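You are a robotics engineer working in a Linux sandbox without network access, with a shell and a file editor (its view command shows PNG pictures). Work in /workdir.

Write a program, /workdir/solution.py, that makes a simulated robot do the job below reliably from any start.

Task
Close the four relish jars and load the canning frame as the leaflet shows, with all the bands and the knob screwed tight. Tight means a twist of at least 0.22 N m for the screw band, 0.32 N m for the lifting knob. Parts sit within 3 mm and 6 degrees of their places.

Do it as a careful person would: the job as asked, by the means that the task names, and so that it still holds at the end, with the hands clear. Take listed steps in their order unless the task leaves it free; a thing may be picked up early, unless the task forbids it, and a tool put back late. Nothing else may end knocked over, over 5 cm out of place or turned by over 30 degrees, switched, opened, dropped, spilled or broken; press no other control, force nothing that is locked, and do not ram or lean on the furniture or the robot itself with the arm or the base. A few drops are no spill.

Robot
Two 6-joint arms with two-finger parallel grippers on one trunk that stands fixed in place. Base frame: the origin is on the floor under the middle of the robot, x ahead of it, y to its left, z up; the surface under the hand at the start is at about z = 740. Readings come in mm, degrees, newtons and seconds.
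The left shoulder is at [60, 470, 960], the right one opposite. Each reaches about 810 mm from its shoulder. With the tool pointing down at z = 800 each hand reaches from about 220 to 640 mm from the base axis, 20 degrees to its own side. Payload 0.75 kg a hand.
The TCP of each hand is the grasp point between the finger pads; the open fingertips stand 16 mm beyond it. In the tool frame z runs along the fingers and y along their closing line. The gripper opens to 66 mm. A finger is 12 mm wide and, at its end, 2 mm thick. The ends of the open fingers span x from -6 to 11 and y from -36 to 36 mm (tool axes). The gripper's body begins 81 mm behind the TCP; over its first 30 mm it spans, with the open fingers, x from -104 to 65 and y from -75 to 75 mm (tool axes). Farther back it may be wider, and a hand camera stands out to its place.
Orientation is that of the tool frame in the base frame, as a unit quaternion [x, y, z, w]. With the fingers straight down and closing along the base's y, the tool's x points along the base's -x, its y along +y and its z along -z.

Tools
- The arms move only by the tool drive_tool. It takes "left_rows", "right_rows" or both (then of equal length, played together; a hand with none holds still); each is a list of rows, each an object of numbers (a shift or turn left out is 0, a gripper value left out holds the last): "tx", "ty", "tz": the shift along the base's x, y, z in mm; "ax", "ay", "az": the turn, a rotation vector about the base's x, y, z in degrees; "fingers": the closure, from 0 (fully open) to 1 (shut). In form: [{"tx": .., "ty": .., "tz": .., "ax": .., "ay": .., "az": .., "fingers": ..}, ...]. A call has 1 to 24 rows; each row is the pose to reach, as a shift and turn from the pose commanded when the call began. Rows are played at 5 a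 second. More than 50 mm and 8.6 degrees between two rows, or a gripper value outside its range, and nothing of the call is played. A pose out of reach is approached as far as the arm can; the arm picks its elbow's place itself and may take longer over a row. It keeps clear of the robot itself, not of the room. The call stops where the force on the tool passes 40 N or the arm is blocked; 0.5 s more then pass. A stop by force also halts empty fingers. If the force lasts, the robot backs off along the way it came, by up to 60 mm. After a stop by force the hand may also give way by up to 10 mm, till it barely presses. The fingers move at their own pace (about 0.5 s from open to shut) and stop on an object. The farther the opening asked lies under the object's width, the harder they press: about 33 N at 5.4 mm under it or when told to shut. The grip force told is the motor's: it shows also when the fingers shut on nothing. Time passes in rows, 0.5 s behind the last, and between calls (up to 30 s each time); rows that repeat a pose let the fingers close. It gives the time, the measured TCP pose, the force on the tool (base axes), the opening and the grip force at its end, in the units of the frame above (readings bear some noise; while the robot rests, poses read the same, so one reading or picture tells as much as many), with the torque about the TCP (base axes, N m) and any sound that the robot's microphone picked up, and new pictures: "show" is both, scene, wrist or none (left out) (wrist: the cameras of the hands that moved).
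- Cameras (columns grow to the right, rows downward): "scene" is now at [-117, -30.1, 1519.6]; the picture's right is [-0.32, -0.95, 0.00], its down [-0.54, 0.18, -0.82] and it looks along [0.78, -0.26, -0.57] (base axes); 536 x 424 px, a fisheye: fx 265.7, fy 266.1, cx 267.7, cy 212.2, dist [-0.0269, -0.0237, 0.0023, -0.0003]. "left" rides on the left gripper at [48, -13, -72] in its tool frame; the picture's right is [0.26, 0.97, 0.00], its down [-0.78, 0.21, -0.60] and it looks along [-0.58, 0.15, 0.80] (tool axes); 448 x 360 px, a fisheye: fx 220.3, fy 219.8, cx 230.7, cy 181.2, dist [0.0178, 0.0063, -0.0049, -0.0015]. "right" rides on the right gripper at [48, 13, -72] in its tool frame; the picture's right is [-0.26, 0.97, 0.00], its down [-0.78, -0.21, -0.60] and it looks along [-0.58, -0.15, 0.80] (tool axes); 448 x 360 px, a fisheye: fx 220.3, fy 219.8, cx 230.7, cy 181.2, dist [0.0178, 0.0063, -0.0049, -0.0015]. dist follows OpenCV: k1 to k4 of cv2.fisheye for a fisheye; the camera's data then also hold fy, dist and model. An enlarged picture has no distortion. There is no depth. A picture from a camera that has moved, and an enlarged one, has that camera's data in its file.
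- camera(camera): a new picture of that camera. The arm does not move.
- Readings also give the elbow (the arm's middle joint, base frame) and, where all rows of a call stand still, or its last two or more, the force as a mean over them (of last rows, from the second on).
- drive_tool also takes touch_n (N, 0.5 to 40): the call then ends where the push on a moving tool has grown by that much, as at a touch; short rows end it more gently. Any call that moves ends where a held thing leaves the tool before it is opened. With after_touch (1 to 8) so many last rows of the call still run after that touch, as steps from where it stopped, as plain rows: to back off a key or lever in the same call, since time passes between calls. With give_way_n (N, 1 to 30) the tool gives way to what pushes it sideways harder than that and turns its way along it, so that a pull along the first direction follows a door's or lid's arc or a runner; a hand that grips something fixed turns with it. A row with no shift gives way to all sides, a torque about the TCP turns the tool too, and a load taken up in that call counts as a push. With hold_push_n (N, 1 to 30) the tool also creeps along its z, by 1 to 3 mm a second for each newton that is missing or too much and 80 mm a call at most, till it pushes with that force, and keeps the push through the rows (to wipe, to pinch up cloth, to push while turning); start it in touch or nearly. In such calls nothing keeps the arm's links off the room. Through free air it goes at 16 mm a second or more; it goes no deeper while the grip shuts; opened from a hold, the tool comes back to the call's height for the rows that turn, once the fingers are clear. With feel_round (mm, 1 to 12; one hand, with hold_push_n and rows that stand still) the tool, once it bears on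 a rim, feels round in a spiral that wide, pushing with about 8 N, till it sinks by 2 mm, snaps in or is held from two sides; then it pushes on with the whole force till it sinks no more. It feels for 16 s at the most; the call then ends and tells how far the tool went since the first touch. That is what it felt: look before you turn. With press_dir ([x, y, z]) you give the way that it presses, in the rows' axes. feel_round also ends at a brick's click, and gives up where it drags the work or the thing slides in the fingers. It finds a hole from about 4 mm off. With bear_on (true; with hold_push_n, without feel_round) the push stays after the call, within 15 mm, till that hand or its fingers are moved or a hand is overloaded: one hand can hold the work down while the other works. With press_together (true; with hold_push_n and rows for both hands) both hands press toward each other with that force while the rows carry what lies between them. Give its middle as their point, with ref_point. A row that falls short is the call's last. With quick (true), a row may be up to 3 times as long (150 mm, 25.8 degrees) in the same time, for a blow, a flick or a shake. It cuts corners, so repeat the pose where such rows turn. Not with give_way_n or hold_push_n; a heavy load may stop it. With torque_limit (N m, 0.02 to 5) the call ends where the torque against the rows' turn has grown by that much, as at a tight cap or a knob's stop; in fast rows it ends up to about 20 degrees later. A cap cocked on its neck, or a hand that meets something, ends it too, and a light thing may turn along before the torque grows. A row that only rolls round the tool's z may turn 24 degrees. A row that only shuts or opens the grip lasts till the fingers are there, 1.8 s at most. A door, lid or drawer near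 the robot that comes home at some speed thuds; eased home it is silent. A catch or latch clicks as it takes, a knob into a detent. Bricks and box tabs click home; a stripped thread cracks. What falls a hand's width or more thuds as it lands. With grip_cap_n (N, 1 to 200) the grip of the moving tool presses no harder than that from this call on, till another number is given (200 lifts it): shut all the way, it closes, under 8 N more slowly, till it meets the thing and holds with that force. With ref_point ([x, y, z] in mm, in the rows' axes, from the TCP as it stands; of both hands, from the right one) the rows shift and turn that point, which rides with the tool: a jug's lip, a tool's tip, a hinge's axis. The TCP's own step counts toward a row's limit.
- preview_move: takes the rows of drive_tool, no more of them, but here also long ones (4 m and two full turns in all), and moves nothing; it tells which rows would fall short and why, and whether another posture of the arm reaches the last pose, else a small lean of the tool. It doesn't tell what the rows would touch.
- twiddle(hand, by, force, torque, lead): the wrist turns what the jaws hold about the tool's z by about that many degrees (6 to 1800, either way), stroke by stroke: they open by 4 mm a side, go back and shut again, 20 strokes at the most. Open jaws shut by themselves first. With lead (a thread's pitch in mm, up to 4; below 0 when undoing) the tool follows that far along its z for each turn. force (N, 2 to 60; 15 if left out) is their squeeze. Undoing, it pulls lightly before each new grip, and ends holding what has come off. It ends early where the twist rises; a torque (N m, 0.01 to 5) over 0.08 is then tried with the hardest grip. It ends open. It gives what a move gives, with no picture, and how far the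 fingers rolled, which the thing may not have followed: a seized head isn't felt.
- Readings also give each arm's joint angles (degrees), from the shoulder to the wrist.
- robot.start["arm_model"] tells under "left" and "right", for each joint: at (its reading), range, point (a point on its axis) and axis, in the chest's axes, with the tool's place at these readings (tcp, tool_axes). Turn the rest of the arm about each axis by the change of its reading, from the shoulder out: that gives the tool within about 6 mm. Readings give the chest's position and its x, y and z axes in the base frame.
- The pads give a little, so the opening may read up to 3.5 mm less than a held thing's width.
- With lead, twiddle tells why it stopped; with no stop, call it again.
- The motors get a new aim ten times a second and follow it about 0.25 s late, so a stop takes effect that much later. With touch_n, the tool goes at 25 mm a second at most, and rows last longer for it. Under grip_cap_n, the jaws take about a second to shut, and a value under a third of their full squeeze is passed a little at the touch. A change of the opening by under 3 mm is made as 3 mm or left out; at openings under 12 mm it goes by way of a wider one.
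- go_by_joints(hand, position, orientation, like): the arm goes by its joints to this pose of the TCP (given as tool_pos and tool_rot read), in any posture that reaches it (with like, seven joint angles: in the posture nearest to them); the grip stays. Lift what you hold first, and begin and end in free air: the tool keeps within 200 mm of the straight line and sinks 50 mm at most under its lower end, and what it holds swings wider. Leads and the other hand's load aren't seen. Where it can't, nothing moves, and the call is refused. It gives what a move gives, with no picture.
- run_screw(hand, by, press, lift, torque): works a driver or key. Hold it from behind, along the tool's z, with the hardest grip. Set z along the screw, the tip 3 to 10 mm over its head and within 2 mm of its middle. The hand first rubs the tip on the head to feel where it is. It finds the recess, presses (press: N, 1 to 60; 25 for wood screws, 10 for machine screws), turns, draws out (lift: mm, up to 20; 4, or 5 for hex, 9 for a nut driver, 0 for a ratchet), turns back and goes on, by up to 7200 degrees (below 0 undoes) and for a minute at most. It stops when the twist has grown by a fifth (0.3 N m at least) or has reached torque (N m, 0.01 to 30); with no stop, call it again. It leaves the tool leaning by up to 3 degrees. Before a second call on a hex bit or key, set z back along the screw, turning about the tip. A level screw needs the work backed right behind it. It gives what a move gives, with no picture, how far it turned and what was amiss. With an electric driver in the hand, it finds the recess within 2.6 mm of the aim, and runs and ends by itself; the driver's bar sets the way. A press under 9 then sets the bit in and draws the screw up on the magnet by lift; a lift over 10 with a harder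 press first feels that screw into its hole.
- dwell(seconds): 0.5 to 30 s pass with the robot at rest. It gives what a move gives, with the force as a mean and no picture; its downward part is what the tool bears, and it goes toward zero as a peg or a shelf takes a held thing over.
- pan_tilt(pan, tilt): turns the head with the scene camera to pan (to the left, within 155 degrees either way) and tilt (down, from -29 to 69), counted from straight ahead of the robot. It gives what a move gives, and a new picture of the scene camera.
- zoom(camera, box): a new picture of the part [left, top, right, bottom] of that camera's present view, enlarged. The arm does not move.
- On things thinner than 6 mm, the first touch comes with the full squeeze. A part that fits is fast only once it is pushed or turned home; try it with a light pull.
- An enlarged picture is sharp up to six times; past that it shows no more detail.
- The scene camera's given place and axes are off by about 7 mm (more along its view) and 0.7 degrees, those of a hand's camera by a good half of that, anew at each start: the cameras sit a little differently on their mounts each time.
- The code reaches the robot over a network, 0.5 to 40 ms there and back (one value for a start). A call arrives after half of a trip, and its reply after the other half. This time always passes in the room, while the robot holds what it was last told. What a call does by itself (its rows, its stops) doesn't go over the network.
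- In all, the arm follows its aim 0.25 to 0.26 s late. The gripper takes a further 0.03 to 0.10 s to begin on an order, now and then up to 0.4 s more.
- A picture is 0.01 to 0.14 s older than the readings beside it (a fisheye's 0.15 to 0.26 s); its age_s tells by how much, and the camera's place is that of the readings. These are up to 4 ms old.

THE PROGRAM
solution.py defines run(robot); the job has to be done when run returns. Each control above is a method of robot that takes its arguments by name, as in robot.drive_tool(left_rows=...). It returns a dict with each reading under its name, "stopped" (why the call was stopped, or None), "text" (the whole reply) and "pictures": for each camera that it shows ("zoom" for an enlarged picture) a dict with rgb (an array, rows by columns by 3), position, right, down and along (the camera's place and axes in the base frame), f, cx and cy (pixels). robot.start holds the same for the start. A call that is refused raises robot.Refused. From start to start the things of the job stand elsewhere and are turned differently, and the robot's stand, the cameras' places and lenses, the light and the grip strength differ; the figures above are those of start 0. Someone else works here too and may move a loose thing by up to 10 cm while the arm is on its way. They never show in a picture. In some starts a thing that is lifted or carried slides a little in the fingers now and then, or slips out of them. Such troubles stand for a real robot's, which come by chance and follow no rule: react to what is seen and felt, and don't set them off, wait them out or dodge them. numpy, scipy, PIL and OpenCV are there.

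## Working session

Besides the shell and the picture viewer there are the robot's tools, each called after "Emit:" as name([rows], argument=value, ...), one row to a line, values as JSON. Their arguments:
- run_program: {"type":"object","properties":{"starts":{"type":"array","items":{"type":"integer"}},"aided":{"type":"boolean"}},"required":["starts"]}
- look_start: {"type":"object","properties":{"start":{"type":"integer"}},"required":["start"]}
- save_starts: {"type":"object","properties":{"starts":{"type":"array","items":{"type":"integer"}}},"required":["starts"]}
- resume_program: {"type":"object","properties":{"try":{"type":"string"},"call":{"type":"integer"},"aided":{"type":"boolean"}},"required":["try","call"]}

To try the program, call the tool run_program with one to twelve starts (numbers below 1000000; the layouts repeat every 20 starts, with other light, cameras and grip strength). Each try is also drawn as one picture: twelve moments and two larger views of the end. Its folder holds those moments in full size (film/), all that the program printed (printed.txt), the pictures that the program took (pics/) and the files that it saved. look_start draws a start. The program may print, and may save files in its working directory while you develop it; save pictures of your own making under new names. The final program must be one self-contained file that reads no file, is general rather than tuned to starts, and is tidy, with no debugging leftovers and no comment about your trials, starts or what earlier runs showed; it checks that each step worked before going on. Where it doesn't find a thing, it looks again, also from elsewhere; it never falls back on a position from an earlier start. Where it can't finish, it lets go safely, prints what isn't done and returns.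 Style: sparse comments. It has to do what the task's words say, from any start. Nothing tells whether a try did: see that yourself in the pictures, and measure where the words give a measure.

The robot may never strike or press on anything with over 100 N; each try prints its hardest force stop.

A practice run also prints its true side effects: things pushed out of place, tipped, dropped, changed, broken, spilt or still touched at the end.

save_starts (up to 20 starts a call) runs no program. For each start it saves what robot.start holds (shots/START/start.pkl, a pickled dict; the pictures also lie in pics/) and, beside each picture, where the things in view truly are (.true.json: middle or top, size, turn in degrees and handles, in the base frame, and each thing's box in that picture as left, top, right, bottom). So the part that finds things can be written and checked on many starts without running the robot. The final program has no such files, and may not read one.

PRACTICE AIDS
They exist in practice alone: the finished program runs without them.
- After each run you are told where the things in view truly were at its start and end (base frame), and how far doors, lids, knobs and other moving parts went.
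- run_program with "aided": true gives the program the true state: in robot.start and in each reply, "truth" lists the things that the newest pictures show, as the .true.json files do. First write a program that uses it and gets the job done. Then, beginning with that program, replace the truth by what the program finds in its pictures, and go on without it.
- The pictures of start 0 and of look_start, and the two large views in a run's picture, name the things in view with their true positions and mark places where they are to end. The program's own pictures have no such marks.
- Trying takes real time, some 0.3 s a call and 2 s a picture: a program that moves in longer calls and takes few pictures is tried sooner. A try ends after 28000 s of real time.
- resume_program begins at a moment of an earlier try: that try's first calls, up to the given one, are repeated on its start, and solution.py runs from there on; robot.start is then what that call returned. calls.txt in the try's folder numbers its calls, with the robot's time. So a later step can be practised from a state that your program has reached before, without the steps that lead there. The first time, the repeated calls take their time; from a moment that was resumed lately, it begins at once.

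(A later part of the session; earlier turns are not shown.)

```bash
cd /workdir && cat src/f_handle.py
```

```text
# ---------------------------------------------------------------- taking, carrying and setting down

class Hold(NamedTuple):
    height: float
    depth: float
    opening: float
    gap: float


# Where the pads meet a part, how far along the fingers that is, and the opening before and after.
HOLDS = {"base": Hold(102, 10, 34, 7), "plate": Hold(39, 11, 40, 19), "jar": Hold(49, 11, 66, 55),
         "ring": Hold(2, 14.5, 22, 3.5), "lid": Hold(10, 13, 58, 45.5), "band": Hold(12, 10, 65, 52),
         "cross": Hold(12, 10, 42, 23), "knob": Hold(16, 11, 50, 35)}
FACINGS = np.arange(-180, 180, 15)
LEANS = (0, 10, 15, 20, 25, 30, 35, 40, 45, 50)
CRUISE = TABLE + 148


class Grasp(NamedTuple):
    facing: float
    lean: float = 0.0
    roll: float = 0.0
    side: float = 0.0

    def pose(self, part):
        """Rings are taken by their wall, on this side; parts that get screwed, on the wrist's axis."""
        hold, R = HOLDS[part.kind], pointing(self.facing, self.lean, self.roll)
        point, x = apply(part.pose, (0, 0, hold.height)), 3.0
        if part.kind == "ring":
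            point = point + 21.6 * self.side * unit(np.cross(part.pose[:3, 2], R[:, 0] * (1, 1, 0)))
            x -= np.clip(18 * R[2, 0], -5, 5)
        elif part.kind in ("band", "knob") and not self.lean:
            x = 0.0
        return frame(point - R @ (x, 0, hold.depth), R)


def grasps(part, lean):
    """The ways to take a part at a lean, in sets that hold it alike."""
    sets = [[Grasp(facing, lean, roll, side) for facing in FACINGS]
            for roll in ((0, 180) if lean else (0,)) for side in ((1, -1) if part.kind == "ring" else (0,))]
    return [[g] for alike in sets for g in alike] if part.kind in ("plate", "cross") else sets


def placings(grip, point, yaw=None):
    """The tool's poses with the held part standing at a point."""
    return [standing(*point, turn) @ inv(grip) for turn in (FACINGS if yaw is None else yaw + np.arange(0, 360, 90))]


class Handler(Bench):
    def room(self, T, points, enough=10.0):
        """How clear of everything these points on the tool stay on their way down to a pose."""
        P, others = apply(T, points), [p for p in self.parts if all(p is not arm.held for arm in self.arms)]
        if P[:, 2].min() < TABLE - 2:
            return min(0.0, P[:, 2].min() - TABLE + 3)
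        return min(clearance(P + height * UP, others, enough) for height in (0, 12, 35))

    def aloft(self, arm, T, points):
        """The pose over this one at which the points pass over everything on the table."""
        return arm.drawn_in(up(T, max(0, CRUISE - apply(T, points)[:, 2].min())))

    def best(self, arm, poses, points, extra=None):
        """The cost and the index of the pose that is easiest to reach and has room."""
        costs = np.array([arm.strain(T) for T in poses]) + (0 if extra is None else extra)
        best = np.inf, None
        for k in np.argsort(costs):
            if costs[k] >= best[0]:
                break
            if self.passable(arm, [arm.drawn_in(up(poses[k], 60)), self.aloft(arm, poses[k], points)], points, 8):
                room = self.room(poses[k], points)
                if room > 1.5 and costs[k] + 10 / room - 1 < best[0]:
                    best = costs[k] + 10 / room - 1, k
        return best

    def free_spots(self, part, steepest):
        """Places from which the left hand gets on better with a part, each with its cost, the cheapest first."""
        low, high = self.top
        spots = lattice((*low + 60, TABLE), (*high - 60, TABLE), 18)
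        reach = np.linalg.norm((spots - self.left.shoulder)[:, :2], axis=1)
        lean = np.maximum(reach - 558, 0) / 4
        costs = np.linalg.norm(spots - part.at, axis=1) / 150 + (lean / 15) ** 2 + 4 * (lean > steepest)
        costs[(reach < 330) | (reach > np.clip(norm((part.at - self.left.shoulder)[:2]) - 30, 558, 650))] = np.inf
        disc = np.vstack([circle(r, z, n=r)[0] for r in (8, 20, 32, 44) for z in (5, 20)])
        others, found = [p for p in self.parts if p is not part], []
        for k in np.argsort(costs)[:np.isfinite(costs).sum()]:
            if all(norm(spots[k] - other) > 24 for _, other in found) and clearance(disc + spots[k], others, 3) > 2:
                found.append((costs[k], spots[k]))
        return found

    def staging(self, arm, part, grip, spots):
        """The cost and the tool's pose for setting a part down on one of the spots."""
        points = np.vstack([hand_points(HOLDS[part.kind].opening), apply(grip, BULKS[part.kind].points)])
        parts, self.parts = self.parts, [p for p in self.parts if p is not part]
        low, high = self.top
        on_top = lambda P: np.all((P[:, :2] > low + 10) & (P[:, :2] < high - 10))
        best = np.inf, None
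        for price, spot in spots:
            if price < best[0] and norm((spot - arm.shoulder)[:2]) < 590 + 200 * norm(grip[2, :2]):
                poses = [T for T in placings(grip, spot) if on_top(apply(T @ grip, BULKS[part.kind].points))]
                cost, k = self.best(arm, poses, points)
                if cost + price < best[0]:
                    best = cost + price, poses[k]
        self.parts = parts
        return best

    def plan(self, part, arms, steepest, then):
        """The cheapest arm and grasp, where then(arm, grip) prices what is to follow."""
        points, best = hand_points(HOLDS[part.kind].opening), (np.inf, None, None)
        for lean in (lean for lean in LEANS if lean <= steepest):
            price = (lean / 15) ** 2
            for arm in arms:
                for alike in grasps(part, lean) if price < best[0] else ():
                    cost, k = self.best(arm, [g.pose(part) for g in alike], points)
                    if cost + price < best[0]:
                        cost += price + then(arm, inv(alike[k].pose(part)) @ upright(part.pose, part.at[2]))
                        if cost < best[0]:
                            best = cost, arm, alike[k]
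        return best[1:]

    def travel(self, arm, T, opening=None):
        """Goes up, across and down to a pose."""
        self.use(arm)
        points = arm.points(max(arm.gap, opening or 0))
        start, end = self.aloft(arm, arm.pose, points), self.aloft(arm, T, points)
        middle = (start[:3, 3] + end[:3, 3]) / 2
        routes = [[], [up(start, 70), up(end, 70)]]
        routes += [[frame(middle + (-back, 0, rise), X[:3, :3])] for back in (0, 70) for rise in (0, 70)
                   for X in (start, end)]
        for stops in routes + [[self.ready(arm)]] * (arm.held is None or arm.held.kind != "jar"):
            stops = [start, *stops, end]
            across = [X for a, b in zip(stops, stops[1:]) for X in arm.path(a, b, 25 if arm.held else 40)]
            if self.passable(arm, across, points):
                break
        else:
            raise Trouble(f"the {arm.side} arm has no way there")
        way = across + arm.path(end, T, 22)
        if start[2, 3] > arm.pose[2, 3] + 2:
            way = arm.path(arm.pose, up(arm.pose, start[2, 3] - arm.pose[2, 3]), 18) + way
        arm.follow(way, fingers=None if opening is None else 1 - opening / 66)

    def retire(self, arm):
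        if not arm.parked:
            self.travel(arm, self.ready(arm))

    def park(self, arm):
        if self.parts and not arm.parked and norm(arm.pose[:3, 3] - self.ready(arm)[:3, 3]) > 30:
            self.retire(arm)
        super().park(arm)

    def feel_table(self, arm):
        """Touches the table on a free spot, to learn how far the fingertips reach beyond the camera."""
        low, high = self.top
        spots = lattice((*low + 30, TABLE), (*high - 30, TABLE), 15)
        spots = spots[np.argsort(np.abs(np.linalg.norm((spots - arm.shoulder)[:, :2], axis=1) - 460))]
        for spot in spots[:400]:
            T = frame(spot + 16 * UP, pointing(bearing(spot - arm.shoulder)))
            if self.room(up(T, 2), hand_points(20), 25) > 18 and self.best(arm, [up(T, 2)], hand_points(20))[1] == 0:
                self.travel(arm, up(T, 18), 20)
                if not arm.lower(spot - 7 * UP, 2, 2.2) and arm.at[2] < TABLE + 6:
                    note("table", arm.side, arm.at - spot, arm.force)
                    arm.errors[[8, 11]] -= arm.at[2] - TABLE
                    arm.pose = arm.true_pose(arm.q, arm.errors)
                return

    def close_on(self, arm, part, grasp, sight):
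        """Brings the fingers round a part, guided by two looks, and shuts them."""
        hold = HOLDS[part.kind]
        self.travel(arm, up(grasp.pose(part), 62), hold.opening)
        sight(16)
        arm.move(up(grasp.pose(part), 22), 12)
        sight(0)
        if self.room(grasp.pose(part), hand_points(hold.opening)) < -1.5:
            raise Trouble(f"there is no room for the fingers at the {part.kind}")
        point = apply(grasp.pose(part), arm.tip)
        arm.settle(point + 22 * UP, 1.0, 6)
        arm.lower(point, 3, 3)
        note("at grasp", part.kind, grasp, arm.at - point, arm.force)
        if arm.at[2] > point[2] + 3:
            raise Trouble(f"the fingers met something above the {part.kind}")
        grip = inv(arm.pose) @ part.pose
        arm.set_fingers(0, 4)
        if abs(arm.gap - hold.gap) > 2.6:
            arm.set_fingers(hold.opening)
            raise Trouble(f"the fingers missed the {part.kind}")
        grip[1, 3] -= apply(grip, (0, 0, hold.height))[1] - 21.6 * np.sign(grip[1, 3]) * (part.kind == "ring")
        return grip

    def take(self, arm, part, grasp):
        arm.grip = self.close_on(arm, part, grasp, lambda half: self.look(arm, part, half, 3 + half / 4))
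        arm.held, part.on, part.level = part, None, TABLE
        arm.move(up(arm.pose, 28), 8)
        self.check_grip(arm)

    def release(self, arm, opening=None):
        part = arm.held
        part.pose = arm.pose @ arm.grip
        arm.set_fingers(opening or HOLDS[part.kind].opening)
        arm.held = None

    def set_down(self, arm, steepest=0):
        """Stands the held part on a free spot."""
        part, grip = arm.held, arm.grip
        part.pose = arm.pose @ grip
        if part.kind == "ring":
            grip = inv(arm.pose) @ upright(part.pose, apply(part.pose, BULKS["ring"].points)[:, 2].min())
        _, T = self.staging(arm, part, grip, self.free_spots(part, steepest))
        if T is None:
            raise Trouble(f"there is no free spot for the {part.kind}")
        self.travel(arm, up(T, 16))
        point = apply(T, arm.tip)
        arm.lower(point - 7 * UP, 3, 2.5)
        note("set down", part.kind, arm.at - point, arm.force)
        if arm.at[2] > point[2] + 8:
            raise Trouble("something lies on the free spot")
        arm.bear(1)
        self.release(arm)
        part.pose = upright(part.pose, TABLE)
        arm.move(up(arm.pose, 30), 10)

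    def fetch(self, part, seat, yaw=None, steepest=0):
        """Gets a part into the left hand so that it can be placed; if need be by way of free spots."""
        points = hand_points(HOLDS[part.kind].opening)
        for _ in range(4):
            arm, grasp = self.plan(part, [self.left], steepest,
                                   lambda arm, grip: self.best(arm, placings(grip, seat, yaw), points)[0])
            direct = arm is not None
            if not direct:
                spots = self.free_spots(part, steepest)
                arm, grasp = self.plan(part, self.arms, 50, lambda arm, grip: self.staging(arm, part, grip, spots)[0])
            if arm is None:
                raise Trouble(f"the {part.kind} is out of reach")
            note("fetch", part.kind, part.at, arm.side, direct, grasp)
            self.take(arm, part, grasp)
            if direct and tilt_of(part.pose) < 5:
                return
            self.set_down(arm, steepest)
        raise Trouble(f"the {part.kind} could not be taken level")

    def drag_plan(self, gain):
        """Arm, grasp and the shifts by which the frame gets nearer to where the left hand works best."""
        base = self.one("base")
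        others = [p for p in self.parts if p not in self.stack(base)]
        outline = apply(base.pose, np.vstack([P for z in (4, 12) for P, _ in square(86, z)]))
        sweep = circle(192, TABLE + 175)[0]
        low, high = self.top

        def cost(spot):
            reach = norm((spot - self.left.shoulder)[:2])
            cramped = max(0, -clearance(sweep + spot * (1, 1, 0), self.of("rails"), 1))
            return max(0, reach - 475) + 3 * max(0, 430 - reach) + cramped + .15 * max(0, 330 - spot[1])

        def leg(a, b):
            return [a + (b - a) * t for t in np.linspace(1, 0, int(norm(b - a) / 12) + 2)]

        shifts = square_grid(270, 10)
        corners = outline[:, :2].min(0), outline[:, :2].max(0)
        shifts = shifts[np.all((corners[0] + shifts[:, :2] > low + 15) & (corners[1] + shifts[:, :2] < high - 15), 1)]
        costs = np.array([cost(base.at + s) + .05 * norm(s) for s in shifts])
        margin = min(9, clearance(outline, others, 10) - 1)
        points = hand_points(HOLDS["base"].opening)
        for k in np.argsort(costs):
            if costs[k] > cost(base.at) - gain:
                break
            if clearance(outline + shifts[k], others, 13) < 12:
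                continue
            for via in np.array([(0, 0, 0), (30, 0, 0), (60, 0, 0), (60, 60, 0)]):
                way = leg(via, shifts[k]) + leg(0 * via, via)
                if all(clearance(outline + s, others, 13) > margin for s in way):
                    break
            else:
                continue
            for lean in LEANS + (55,):
                for arm in self.arms:
                    alike = [g for each in grasps(base, lean) for g in each]
                    poses = [g.pose(base) for g in alike]
                    extra = [max(arm.strain(frame(s) @ T) for s in (shifts[k], (via + shifts[k]) / 2, via)) for T in poses]
                    _, n = self.best(arm, poses, points, extra)
                    if n is not None and all(clearance(apply(frame(s) @ poses[n], points), others, 6) > 5 for s in way):
                        return arm, alike[n], [via, shifts[k]][not via.any():]
        return None

    def look_at_frame(self, arm, half, aside=None):
        base = self.one("base")
        self.look(arm, base, half, aside or 3 + half / 4, base.at + 60 * UP, 130)

    def drag(self, gain=35):
        """Slides the frame by its post."""
        plan, base = self.drag_plan(gain), self.one("base")
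        if plan is None:
            return False
        arm, grasp, shifts = plan
        note("drag", base.at, shifts[-1], arm.side, grasp, shifts)
        origin = base.at
        self.close_on(arm, base, grasp, lambda half: self.look_at_frame(arm, half))
        start, held = arm.at, frame((origin - base.at) * (1, 1, 0)) @ arm.pose
        try:
            for shift in shifts:
                arm.move(frame(shift) @ held, 5)
                note("dragged", arm.at - apply(frame(shift) @ held, arm.tip), arm.force)
                arm.settle(apply(frame(shift) @ held, arm.tip), 4, 6, 4)
                note("dragged", arm.at - apply(frame(shift) @ held, arm.tip), arm.force)
        finally:
            self.shift(base, frame((arm.at - start) * (1, 1, 0)))
        arm.relax()
        arm.set_fingers(HOLDS["base"].opening)
        arm.move(up(arm.pose, 50), 15)
        self.look_at_frame(arm, 16)
        return True
```

```bash
cd /workdir && cat src/g_job.py
```

```text
# ---------------------------------------------------------------- the steps of the leaflet

ORDER = ("plate", "jar", "ring", "lid", "band", "cross", "knob")
LEVELS = {"plate": 6, "jar": 6, "ring": 78, "lid": 76, "band": 71.5, "cross": 90.5, "knob": 108.5}
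HOLES = PITCH * np.array([(1, 1), (1, -1), (-1, 1), (-1, -1)])
PECKS = [np.zeros(3)] + [r * heading(a) for r, n in ((1, 6), (2, 10)) for a in np.arange(n) * 360 / n]
STROKE = 160


def across(off):
    """The facings at which the fingers close about along this direction."""
    return [bearing(off) + turn + slant for turn in (90, -90) for slant in (0, 12, -12)]


class Job(Handler):
    def seat(self, kind, on, aside=(0, 0)):
        """Where the underside of a part belongs."""
        return apply(on.pose, (*aside, 0)) * (1, 1, 0) + (TABLE + LEVELS[kind]) * UP

    def bare_jar(self, kind):
        return next(jar for jar in self.of("jar") if all(p.on is not jar for p in self.of(kind)))

    def next_part(self, kind):
        if not self.loose(kind):
            self.search_by_hand(kind)
        if not self.loose(kind):
            raise Trouble(f"a {kind} is missing")
        return min(self.loose(kind), key=lambda p: norm(p.at - self.one("base").at))

    def place_of(self, part):
        if part.kind == "jar":
            return min((self.seat("jar", part.on, hole) for hole in HOLES), key=lambda seat: norm(seat - part.at))
        return self.seat(part.kind, part.on)

    def attach(self, part, on, above=0.0):
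        part.on, part.level = on, TABLE + LEVELS[part.kind] + above
        part.pose = upright(part.pose, part.level)

    def detach(self, part):
        """Counts a part as loose again, so that it is taken and placed anew."""
        part.on, part.level = None, part.at[2]
        raise Trouble(f"the {part.kind} does not sit as it should")

    def bring(self, seat, entry, sight, yaw=None, R=None):
        """Holds the part just over its seat, having seen both from aside and from there."""
        arm = self.left
        free = R is None
        if free:
            poses = placings(arm.grip, seat() + 5 * UP, yaw and yaw())
            _, k = self.best(arm, poses, hand_points(HOLDS[arm.held.kind].opening))
            if k is None:
                raise Trouble(f"the {arm.held.kind} can't be placed as it is held")
            R = poses[k][:3, :3]

        def pose(height):
            turn = yaw_of(frame(R=R) @ arm.grip)
            turn += wrap(yaw() - turn, 90) if yaw else 0
            if free:
                return standing(*seat() + height * UP, turn) @ inv(arm.grip)
            return frame(seat() + height * UP - R @ arm.grip[:3, 3], R)

        high = max(entry + 28, CRUISE - 15 - seat()[2])
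        aside = frame(-28 * R[:, 0] * (1, 1, 0)) @ pose(high)
        self.travel(arm, aside if self.passable(arm, [aside], arm.points(), 8) else pose(high))
        sight(14, 5)
        arm.follow(arm.path(arm.pose, pose(high), 15) + arm.path(pose(high), pose(entry + 13), 12))
        sight(0, 1)
        arm.move(pose(entry + 9), 5)
        return apply(pose(0), arm.tip)

    def insert(self, point, entry, spacing, bite=4.0):
        """Lowers the held part till it is in by so much; where it meets a rim, it tries next to it."""
        arm = self.left
        for peck in PECKS:
            aim = point + spacing * peck
            arm.settle(aim + (entry + 6) * UP, .35 * spacing, 4.5, 5)
            arm.lower(aim + (entry - bite - 1) * UP, 2.5, 2.5)
            note("peck", arm.held.kind, spacing * peck[:2], arm.at - point, arm.force)
            if arm.at[2] < point[2] + entry - bite:
                return aim
            arm.move(up(arm.pose, 11), 6)
        raise Trouble(f"the {arm.held.kind} does not go in")

    def push_home(self, point, turn=0.0):
        arm = self.left
        for attempt in range(6):
            arm.lower(point - 5 * UP, 3, 3)
            note("home", arm.held.kind, arm.at - point, arm.force)
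            if arm.at[2] < point[2] + 3.5:
                return arm.bear(1)
            arm.bear(7)
            arm.wiggle(3 + attempt, turn * (1 + attempt / 2))
        raise Trouble(f"the {arm.held.kind} does not go down")

    def leave(self, on, height, above=0.0):
        arm, part = self.left, self.left.held
        self.release(arm)
        self.attach(part, on, above)
        arm.move(up(arm.pose, height), 10)

    def hover(self, point, opening, facings=FACINGS, x=3.0):
        """The easiest upright pose with the fingertips round a point."""
        poses = [frame(point - pointing(f) @ (x, 0, 16), pointing(f)) for f in facings]
        _, k = self.best(self.left, poses, hand_points(opening)[hand_points(opening)[:, 2] < 0])
        if k is None:
            raise Trouble("the frame is out of the left hand's reach")
        return poses[k]

    def compare(self, part, root, spread, radius=None):
        """Measures a part against what bears it, in one picture; tells whether it was seen."""
        arm, before = self.left, [p.pose for p in self.parts]
        point = part.at + .6 * part.shape.height * UP
        view = arm.hide_fingers(arm.picture(point, radius or 1.5 * part.shape.radius + 10), arm.gap)
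        self.shift(part, frame(seek(view, self.stack(part), self.parts, 7)))
        if self.measure([view], root, 2.5, freed=(part, spread)) > .4:
            return True
        for other, pose in zip(self.parts, before):
            other.pose = pose
        return False

    def misfit(self, part, radius=None):
        """How far a part is off its place, and its axis; one that is not there is given up for lost."""
        for attempt in range(2):
            root = part.on if part.on.kind == "jar" else self.one("base")
            if self.compare(part, root, (3, 3, 3, 7, 7, 5), radius):
                off = part.at - self.place_of(part)
                note("sits", part.kind, off, part.pose[:2, 2] * 57.3)
                return off, part.pose[:3, 2]
            self.view_from_above(part, 60 + 60 * attempt)
            self.look_at_frame(self.left, 16)
        self.parts.remove(part)
        raise Trouble(f"the {part.kind} is not on the {part.on.kind}")

    def askew(self, part):
        return wrap(yaw_of(part.pose) - yaw_of(part.on.pose) - 45 * (part.kind == "cross"), 90)

    def confirm(self, part, aside, rise, tilt, radius=None):
        off, _ = self.misfit(part, radius)
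        if norm(off[:2]) > aside or off[2] > rise or tilt_of(part.pose) > tilt:
            self.detach(part)
        part.pose = upright(part.pose, part.level)

    def sight_frame(self, half, aside):
        self.look_at_frame(self.left, half, aside)

    def sight_jar(self, jar):
        return lambda half, aside: self.look(self.left, jar, half, aside, jar.at + 78 * UP, 48)

    def sight_post(self, half, aside):
        base = self.one("base")
        self.look(self.left, base, half, aside, base.at + 95 * UP, 75)

    def place_plate(self):
        self.drag(25)
        arm, base, plate = self.left, self.one("base"), self.next_part("plate")
        seat, yaw = lambda: self.seat("plate", base), lambda: yaw_of(base.pose)
        self.fetch(plate, seat(), yaw(), 50)
        point = self.bring(seat, 84, self.sight_frame, yaw)
        self.push_home(self.insert(point, 84, 2.8, 8), 2.5)
        self.leave(base, 90)

    def check_plate(self, plate):
        self.confirm(plate, 3, 5, 3)
        note("plate yaw", self.askew(plate))
        if abs(self.askew(plate)) > 4:
            self.detach(plate)

    def place_jar(self):
        arm, plate = self.left, self.one("plate")
        self.drag(40)
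        holes = [h for h in HOLES if all(norm(jar.at - self.seat("jar", plate, h)) > 20 for jar in self.of("jar"))]
        hole = min(holes, key=lambda h: norm(self.seat("jar", plate, h) - arm.shoulder))
        self.next_part("jar")
        jar = min(self.loose("jar"), key=lambda p: norm(p.at[:2] - (self.top[0, 0] + 150, plate.at[1] + 100)))
        seat = lambda: self.seat("jar", plate, hole)
        self.fetch(jar, seat(), None, 0 if norm((seat() - arm.shoulder)[:2]) < 570 else 35)
        point = self.bring(seat, 24, self.sight_frame)
        self.push_home(self.insert(point, 24, 2.0, 7))
        self.leave(plate, 60)

    def check_jar(self, jar):
        self.confirm(jar, 5, 6, 6, 75)

    def place_ring(self):
        """Hooks the ring's far side over the jar's lip and lets the near side down."""
        while self.drag(12):
            pass
        arm, jar = self.left, self.bare_jar("ring")
        seat = lambda: self.seat("ring", jar)
        self.fetch(self.next_part("ring"), seat() + 10 * UP)
        side = np.sign(arm.grip[1, 3])
        level = frame(arm.grip[:3, 3], pointing(0))
        poses = [T @ frame(R=rot((10 * side, 0, 0))) for T in placings(level, seat() + 15 * UP)]
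        _, k = self.best(arm, poses, hand_points(14))
        if k is None:
            raise Trouble("the frame is out of the left hand's reach")
        R = poses[k][:3, :3]
        far = side * unit(R[:, 1] * (1, 1, 0))
        point = self.bring(lambda: seat() + 2 * far + 3.3 * UP, 6, self.sight_jar(jar), R=R)
        arm.settle(point + 12 * UP, .4, 4)
        arm.lower(point, 2, 2.5)
        note("ring down", arm.at - point, arm.force)
        arm.nudge(arm.steps_for(0, point - 3.5 * far - arm.at), 2)
        ring = arm.held
        self.release(arm, 14)
        self.attach(ring, jar)
        ring.pose = frame(seat())
        arm.move(up(arm.pose, 25), 8)

    def view_from_above(self, part, height=30):
        T = self.hover(part.at + (part.shape.height + height) * UP, 60)
        self.move_near(frame(-20 * T[:3, 0]) @ T, 66)

    def move_near(self, T, opening):
        """Goes to a pose over the frame; directly if that is close by and clear."""
        arm = self.left
        path = arm.path(arm.pose, T, 12)
        if not arm.parked and norm(T[:3, 3] - arm.pose[:3, 3]) < 70 and arm.passes(path) and all(
                clearance(apply(X, hand_points(w)), self.parts, 4) > 3 for X in path for w in (round(arm.gap), opening)):
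            arm.follow(path, fingers=1 - opening / 66)
        else:
            self.travel(arm, T, opening)

    def touch(self, point, opening, facings=FACINGS, x=3.0, stay=False):
        """Sets the fingertips down on something at about this point; tells how much higher that is."""
        arm = self.left
        self.move_near(up(self.hover(point, opening, facings, x), 16), opening)
        point = point - x * arm.pose[:3, 0]
        arm.settle(point + 14 * UP, .5, 4)
        arm.lower(point - 5 * UP, 2, 2.2)
        note("touch", arm.at - point, arm.force)
        height = arm.at[2] - point[2]
        if not stay:
            arm.move(up(arm.pose, 20), 8)
        return height

    def pinch(self, point, off, wide, narrow):
        """Closes the fingers evenly round a point, along the line on which something lies off it."""
        arm = self.left
        self.move_near(up(self.hover(point, wide, across(off)), 22), wide)
        point = point - 3 * arm.pose[:3, 0]
        arm.settle(point + 18 * UP, .4, 4)
        if arm.lower(point, 2.5, 2.2) or arm.at[2] < point[2] + 2:
            arm.settle(point, .4, 4, 3)
            arm.set_fingers(narrow, 4)
            note("pinch", arm.at - point, arm.gap)
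            arm.set_fingers(wide)
        arm.move(up(arm.pose, 24), 8)

    def check_ring(self, ring):
        jar = ring.on
        for _ in range(6):
            self.view_from_above(ring)
            off, axis = self.misfit(ring)
            if norm(off[:2]) < 1.0 and off[2] < 1.3 and norm(axis[:2]) < .04:
                return self.attach(ring, jar)
            if norm(off[:2]) > 9:
                break
            if norm(off[:2]) > 1.0:
                self.pinch(jar.at + 69 * UP, off, 60, 44)
            else:
                self.touch(jar.at + 76 * UP, 42, across(axis))
        self.detach(ring)

    def place_lid(self):
        arm, jar = self.left, self.bare_jar("lid")
        seat = lambda: self.seat("lid", jar)
        self.fetch(self.next_part("lid"), seat() + 4 * UP, None, 25)
        point = self.bring(seat, 6, self.sight_jar(jar))
        arm.settle(point + 10 * UP, .35, 2.5)
        arm.lower(point, 2.5, 2.5)
        note("lid down", arm.at - point, arm.force)
        arm.bear(1)
        self.leave(jar, 20)

    def check_lid(self, lid):
        jar = lid.on
        for _ in range(4):
            self.view_from_above(lid)
            off, _ = self.misfit(lid)
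            if norm(off[:2]) > 7:
                break
            if norm(off[:2]) > 2:
                self.pinch(self.place_of(lid) + 8 * UP, off, 62, 45)
            elif self.touch(self.place_of(lid) + 12 * UP, 24) < 1.8:
                return self.attach(lid, jar)
        self.detach(lid)

    def grip_to_turn(self, part):
        """Takes a band or the knob where it sits, with the wrist wound back."""
        arm, hold = self.left, HOLDS[part.kind]
        T = Grasp(bearing(part.at - arm.shoulder), 0, -STROKE).pose(part)
        self.move_near(up(T, 26), hold.opening - 3)
        (self.sight_jar(part.on) if part.kind == "band" else self.sight_post)(4, 2)
        point = apply(Grasp(0).pose(part), arm.tip) * (1, 1, 0) + (part.level + hold.height + hold.depth - 16) * UP
        arm.settle(point + 22 * UP, .5, 5)
        arm.lower(point, 3, 3)
        arm.set_fingers(0, 4)
        note("regrip", part.kind, arm.at - point, arm.gap, part.at[2] - part.level)
        if abs(arm.gap - hold.gap) > 2.6:
            raise Trouble(f"the fingers missed the {part.kind}")

    def stroke(self, part, press, limit):
        """Turns what the fingers hold as far as the wrist goes or till the twist passes a limit, and lets go."""
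        arm, twist = self.left, 0.0
        arm.bear(press)
        top = arm.at[2]
        for _ in range(4):
            arm.load(press * UP, .6, STROKE / 2)
            twist = arm.twist
            note("turn", part.kind, arm.at - part.at, arm.force, twist)
            if twist > limit:
                break
        self.attach(part, part.on, max(0.0, part.level - TABLE - LEVELS[part.kind] - (top - arm.at[2])))
        arm.bear(0)
        arm.set_fingers(HOLDS[part.kind].opening - 3)
        arm.move(up(arm.pose, 24), 8)
        return twist

    def place_band(self):
        arm, jar = self.left, self.bare_jar("band")
        seat = lambda: self.seat("band", jar)
        self.fetch(self.next_part("band"), seat() + 6 * UP, None, 25)
        point = self.insert(self.bring(seat, 16.5, self.sight_jar(jar)), 16.5, 1.4)
        for radius in 3, 4, 5:
            arm.lower(point, 2.5, 2.5)
            note("band down", arm.at - point, arm.force)
            if arm.at[2] < point[2] + 6.5:
                break
            arm.bear(7)
            arm.wiggle(radius, 0)
        arm.bear(1)
        self.leave(jar, 24, np.clip(arm.at[2] - point[2], 5, 12))

    def twist_band(self, band, side):
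        """Turns the band by the fingertips on its top, pressing the jar down and against its hole so that it holds."""
        arm, twists = self.left, [0.0] * 3
        try:
            for k in range(20):
                x, y = arm.pose[:3, :2].T
                arm.load(31.5 * UP + (k > 1) * (7 * side * y + x * np.clip(arm.force @ x, -5, 5)), .6, 3.5 * (k > 3), .5)
                lever = (band.at - arm.at) / 1e3
                twists.append(arm.twist - max(0, np.cross(lever, arm.force)[2]))
                note("twist", lever * 1e3, arm.force, twists[-1])
                if np.mean(twists[-3:]) > .32 or norm(lever[:2]) > .008:
                    break
        except Trouble:
            arm.relax()
        arm.bear(1)
        arm.move(up(arm.pose, 20), 8)
        return max(np.convolve(twists, np.ones(3) / 3))

    def centre_jar(self, band):
        jar = band.on
        for _ in range(3):
            self.view_from_above(band)
            self.compare(jar, jar.on.on, (3, 3, .02, .02, .02, .1), 85)
            off = jar.at - self.place_of(jar)
            note("centre", off, judge())
            if norm(off[:2]) < 1.2:
                return
            self.pinch(band.at - off * (1, 1, 0) + 7 * UP, off, 64, 48)
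            self.shift(jar, frame(-off * (1, 1, 0)))

    def check_band(self, band):
        arm, jar, best = self.left, band.on, 0.0
        for attempt in range(8):
            for _ in range(0 if best > .15 else 2 if band.level > TABLE + LEVELS["band"] + 3 else 1):
                self.grip_to_turn(band)
                self.stroke(band, 12, .2)
            self.view_from_above(band)
            self.sight_jar(jar)(4, 2)
            height = self.touch(self.place_of(band) + 19 * UP, 45, [bearing(band.at - arm.shoulder) + 20], 1.5, True)
            self.attach(band, jar, max(0.0, height))
            if height > 2.5:
                arm.move(up(arm.pose, 20), 8)
                continue
            best = max(best, self.twist_band(band, (-1) ** attempt))
            note("tight", best)
            if best > max(.26, .3 - .01 * attempt):
                self.attach(band, jar)
                return self.centre_jar(band)
        raise Trouble("a band does not get tight")

    def place_cross(self):
        arm, base, cross = self.left, self.one("base"), self.next_part("cross")
        seat, yaw = lambda: self.seat("cross", base), lambda: yaw_of(base.pose) + 45
        self.fetch(cross, seat(), yaw(), 10)
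        point = self.bring(seat, 27.5, self.sight_post, yaw)
        self.push_home(self.insert(point, 27.5, 2.8, 8))
        self.leave(base, 50)

    def check_cross(self, cross):
        self.confirm(cross, 3, 4, 5)
        note("cross yaw", self.askew(cross))
        if abs(self.askew(cross)) > 3.5:
            self.detach(cross)

    def place_knob(self):
        arm, base = self.left, self.one("base")
        seat = lambda: self.seat("knob", base)
        self.fetch(self.next_part("knob"), seat() + 10 * UP)
        R = pointing(bearing(base.at - arm.shoulder), 0, -STROKE)
        point = self.bring(seat, 9.5, self.sight_post, R=R)
        arm.settle(point + 14 * UP, .3, 2.5)
        note("checkpoint", "knob")
        arm.lower(point, 2, 2.5)
        note("knob down", arm.at - point, arm.force)
        knob, arm.held = arm.held, None
        self.attach(knob, base)
        knob.pose = frame(point * (1, 1, 0) + arm.pose[2, 3] * UP - arm.grip[2, 3] * UP)
        knob.level = knob.at[2]
        self.stroke(knob, 8, .2)

    def check_knob(self, knob):
        for _ in range(12):
            self.grip_to_turn(knob)
            if self.stroke(knob, 6, .36) > .36:
                return
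        raise Trouble("the knob does not get tight")

    def recover(self):
        """Frees the hands, and looks at the table afresh."""
        for arm in self.arms:
            if not arm.parked:
                arm.relax()
                if arm.held and abs(arm.gap - HOLDS[arm.held.kind].gap) < 2.6:
                    self.set_down(arm)
                elif arm.squeeze > 5:
                    arm.held = None
                    arm.set_fingers(min(66, arm.gap + 12))
                arm.held = None
        self.survey()

    def begin(self):
        for arm in self.arms:
            self.park(arm)
        self.head.face_table(50)
        self.calibrate(self.survey())
        for arm in self.arms:
            self.feel_table(arm)
        self.survey()

    def advance(self, kind):
        part = next((p for p in self.of(kind) if p.on and not p.done), None)
        if part is None:
            getattr(self, f"place_{kind}")()
        else:
            getattr(self, f"check_{kind}")(part)
            part.done = True
            note("checkpoint", kind + str(sum(p.done for p in self.of(kind))))

    def work(self):
        for kind in ORDER:
            setbacks, upset = 0, False
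            while sum(p.done for p in self.of(kind)) < self.COUNTS[kind]:
                try:
                    if upset:
                        self.recover()
                    upset = False
                    self.advance(kind)
                except Trouble as trouble:
                    note("trouble", trouble)
                    setbacks, upset = setbacks + 1, True
                    if setbacks > 8:
                        raise
        self.survey()
```

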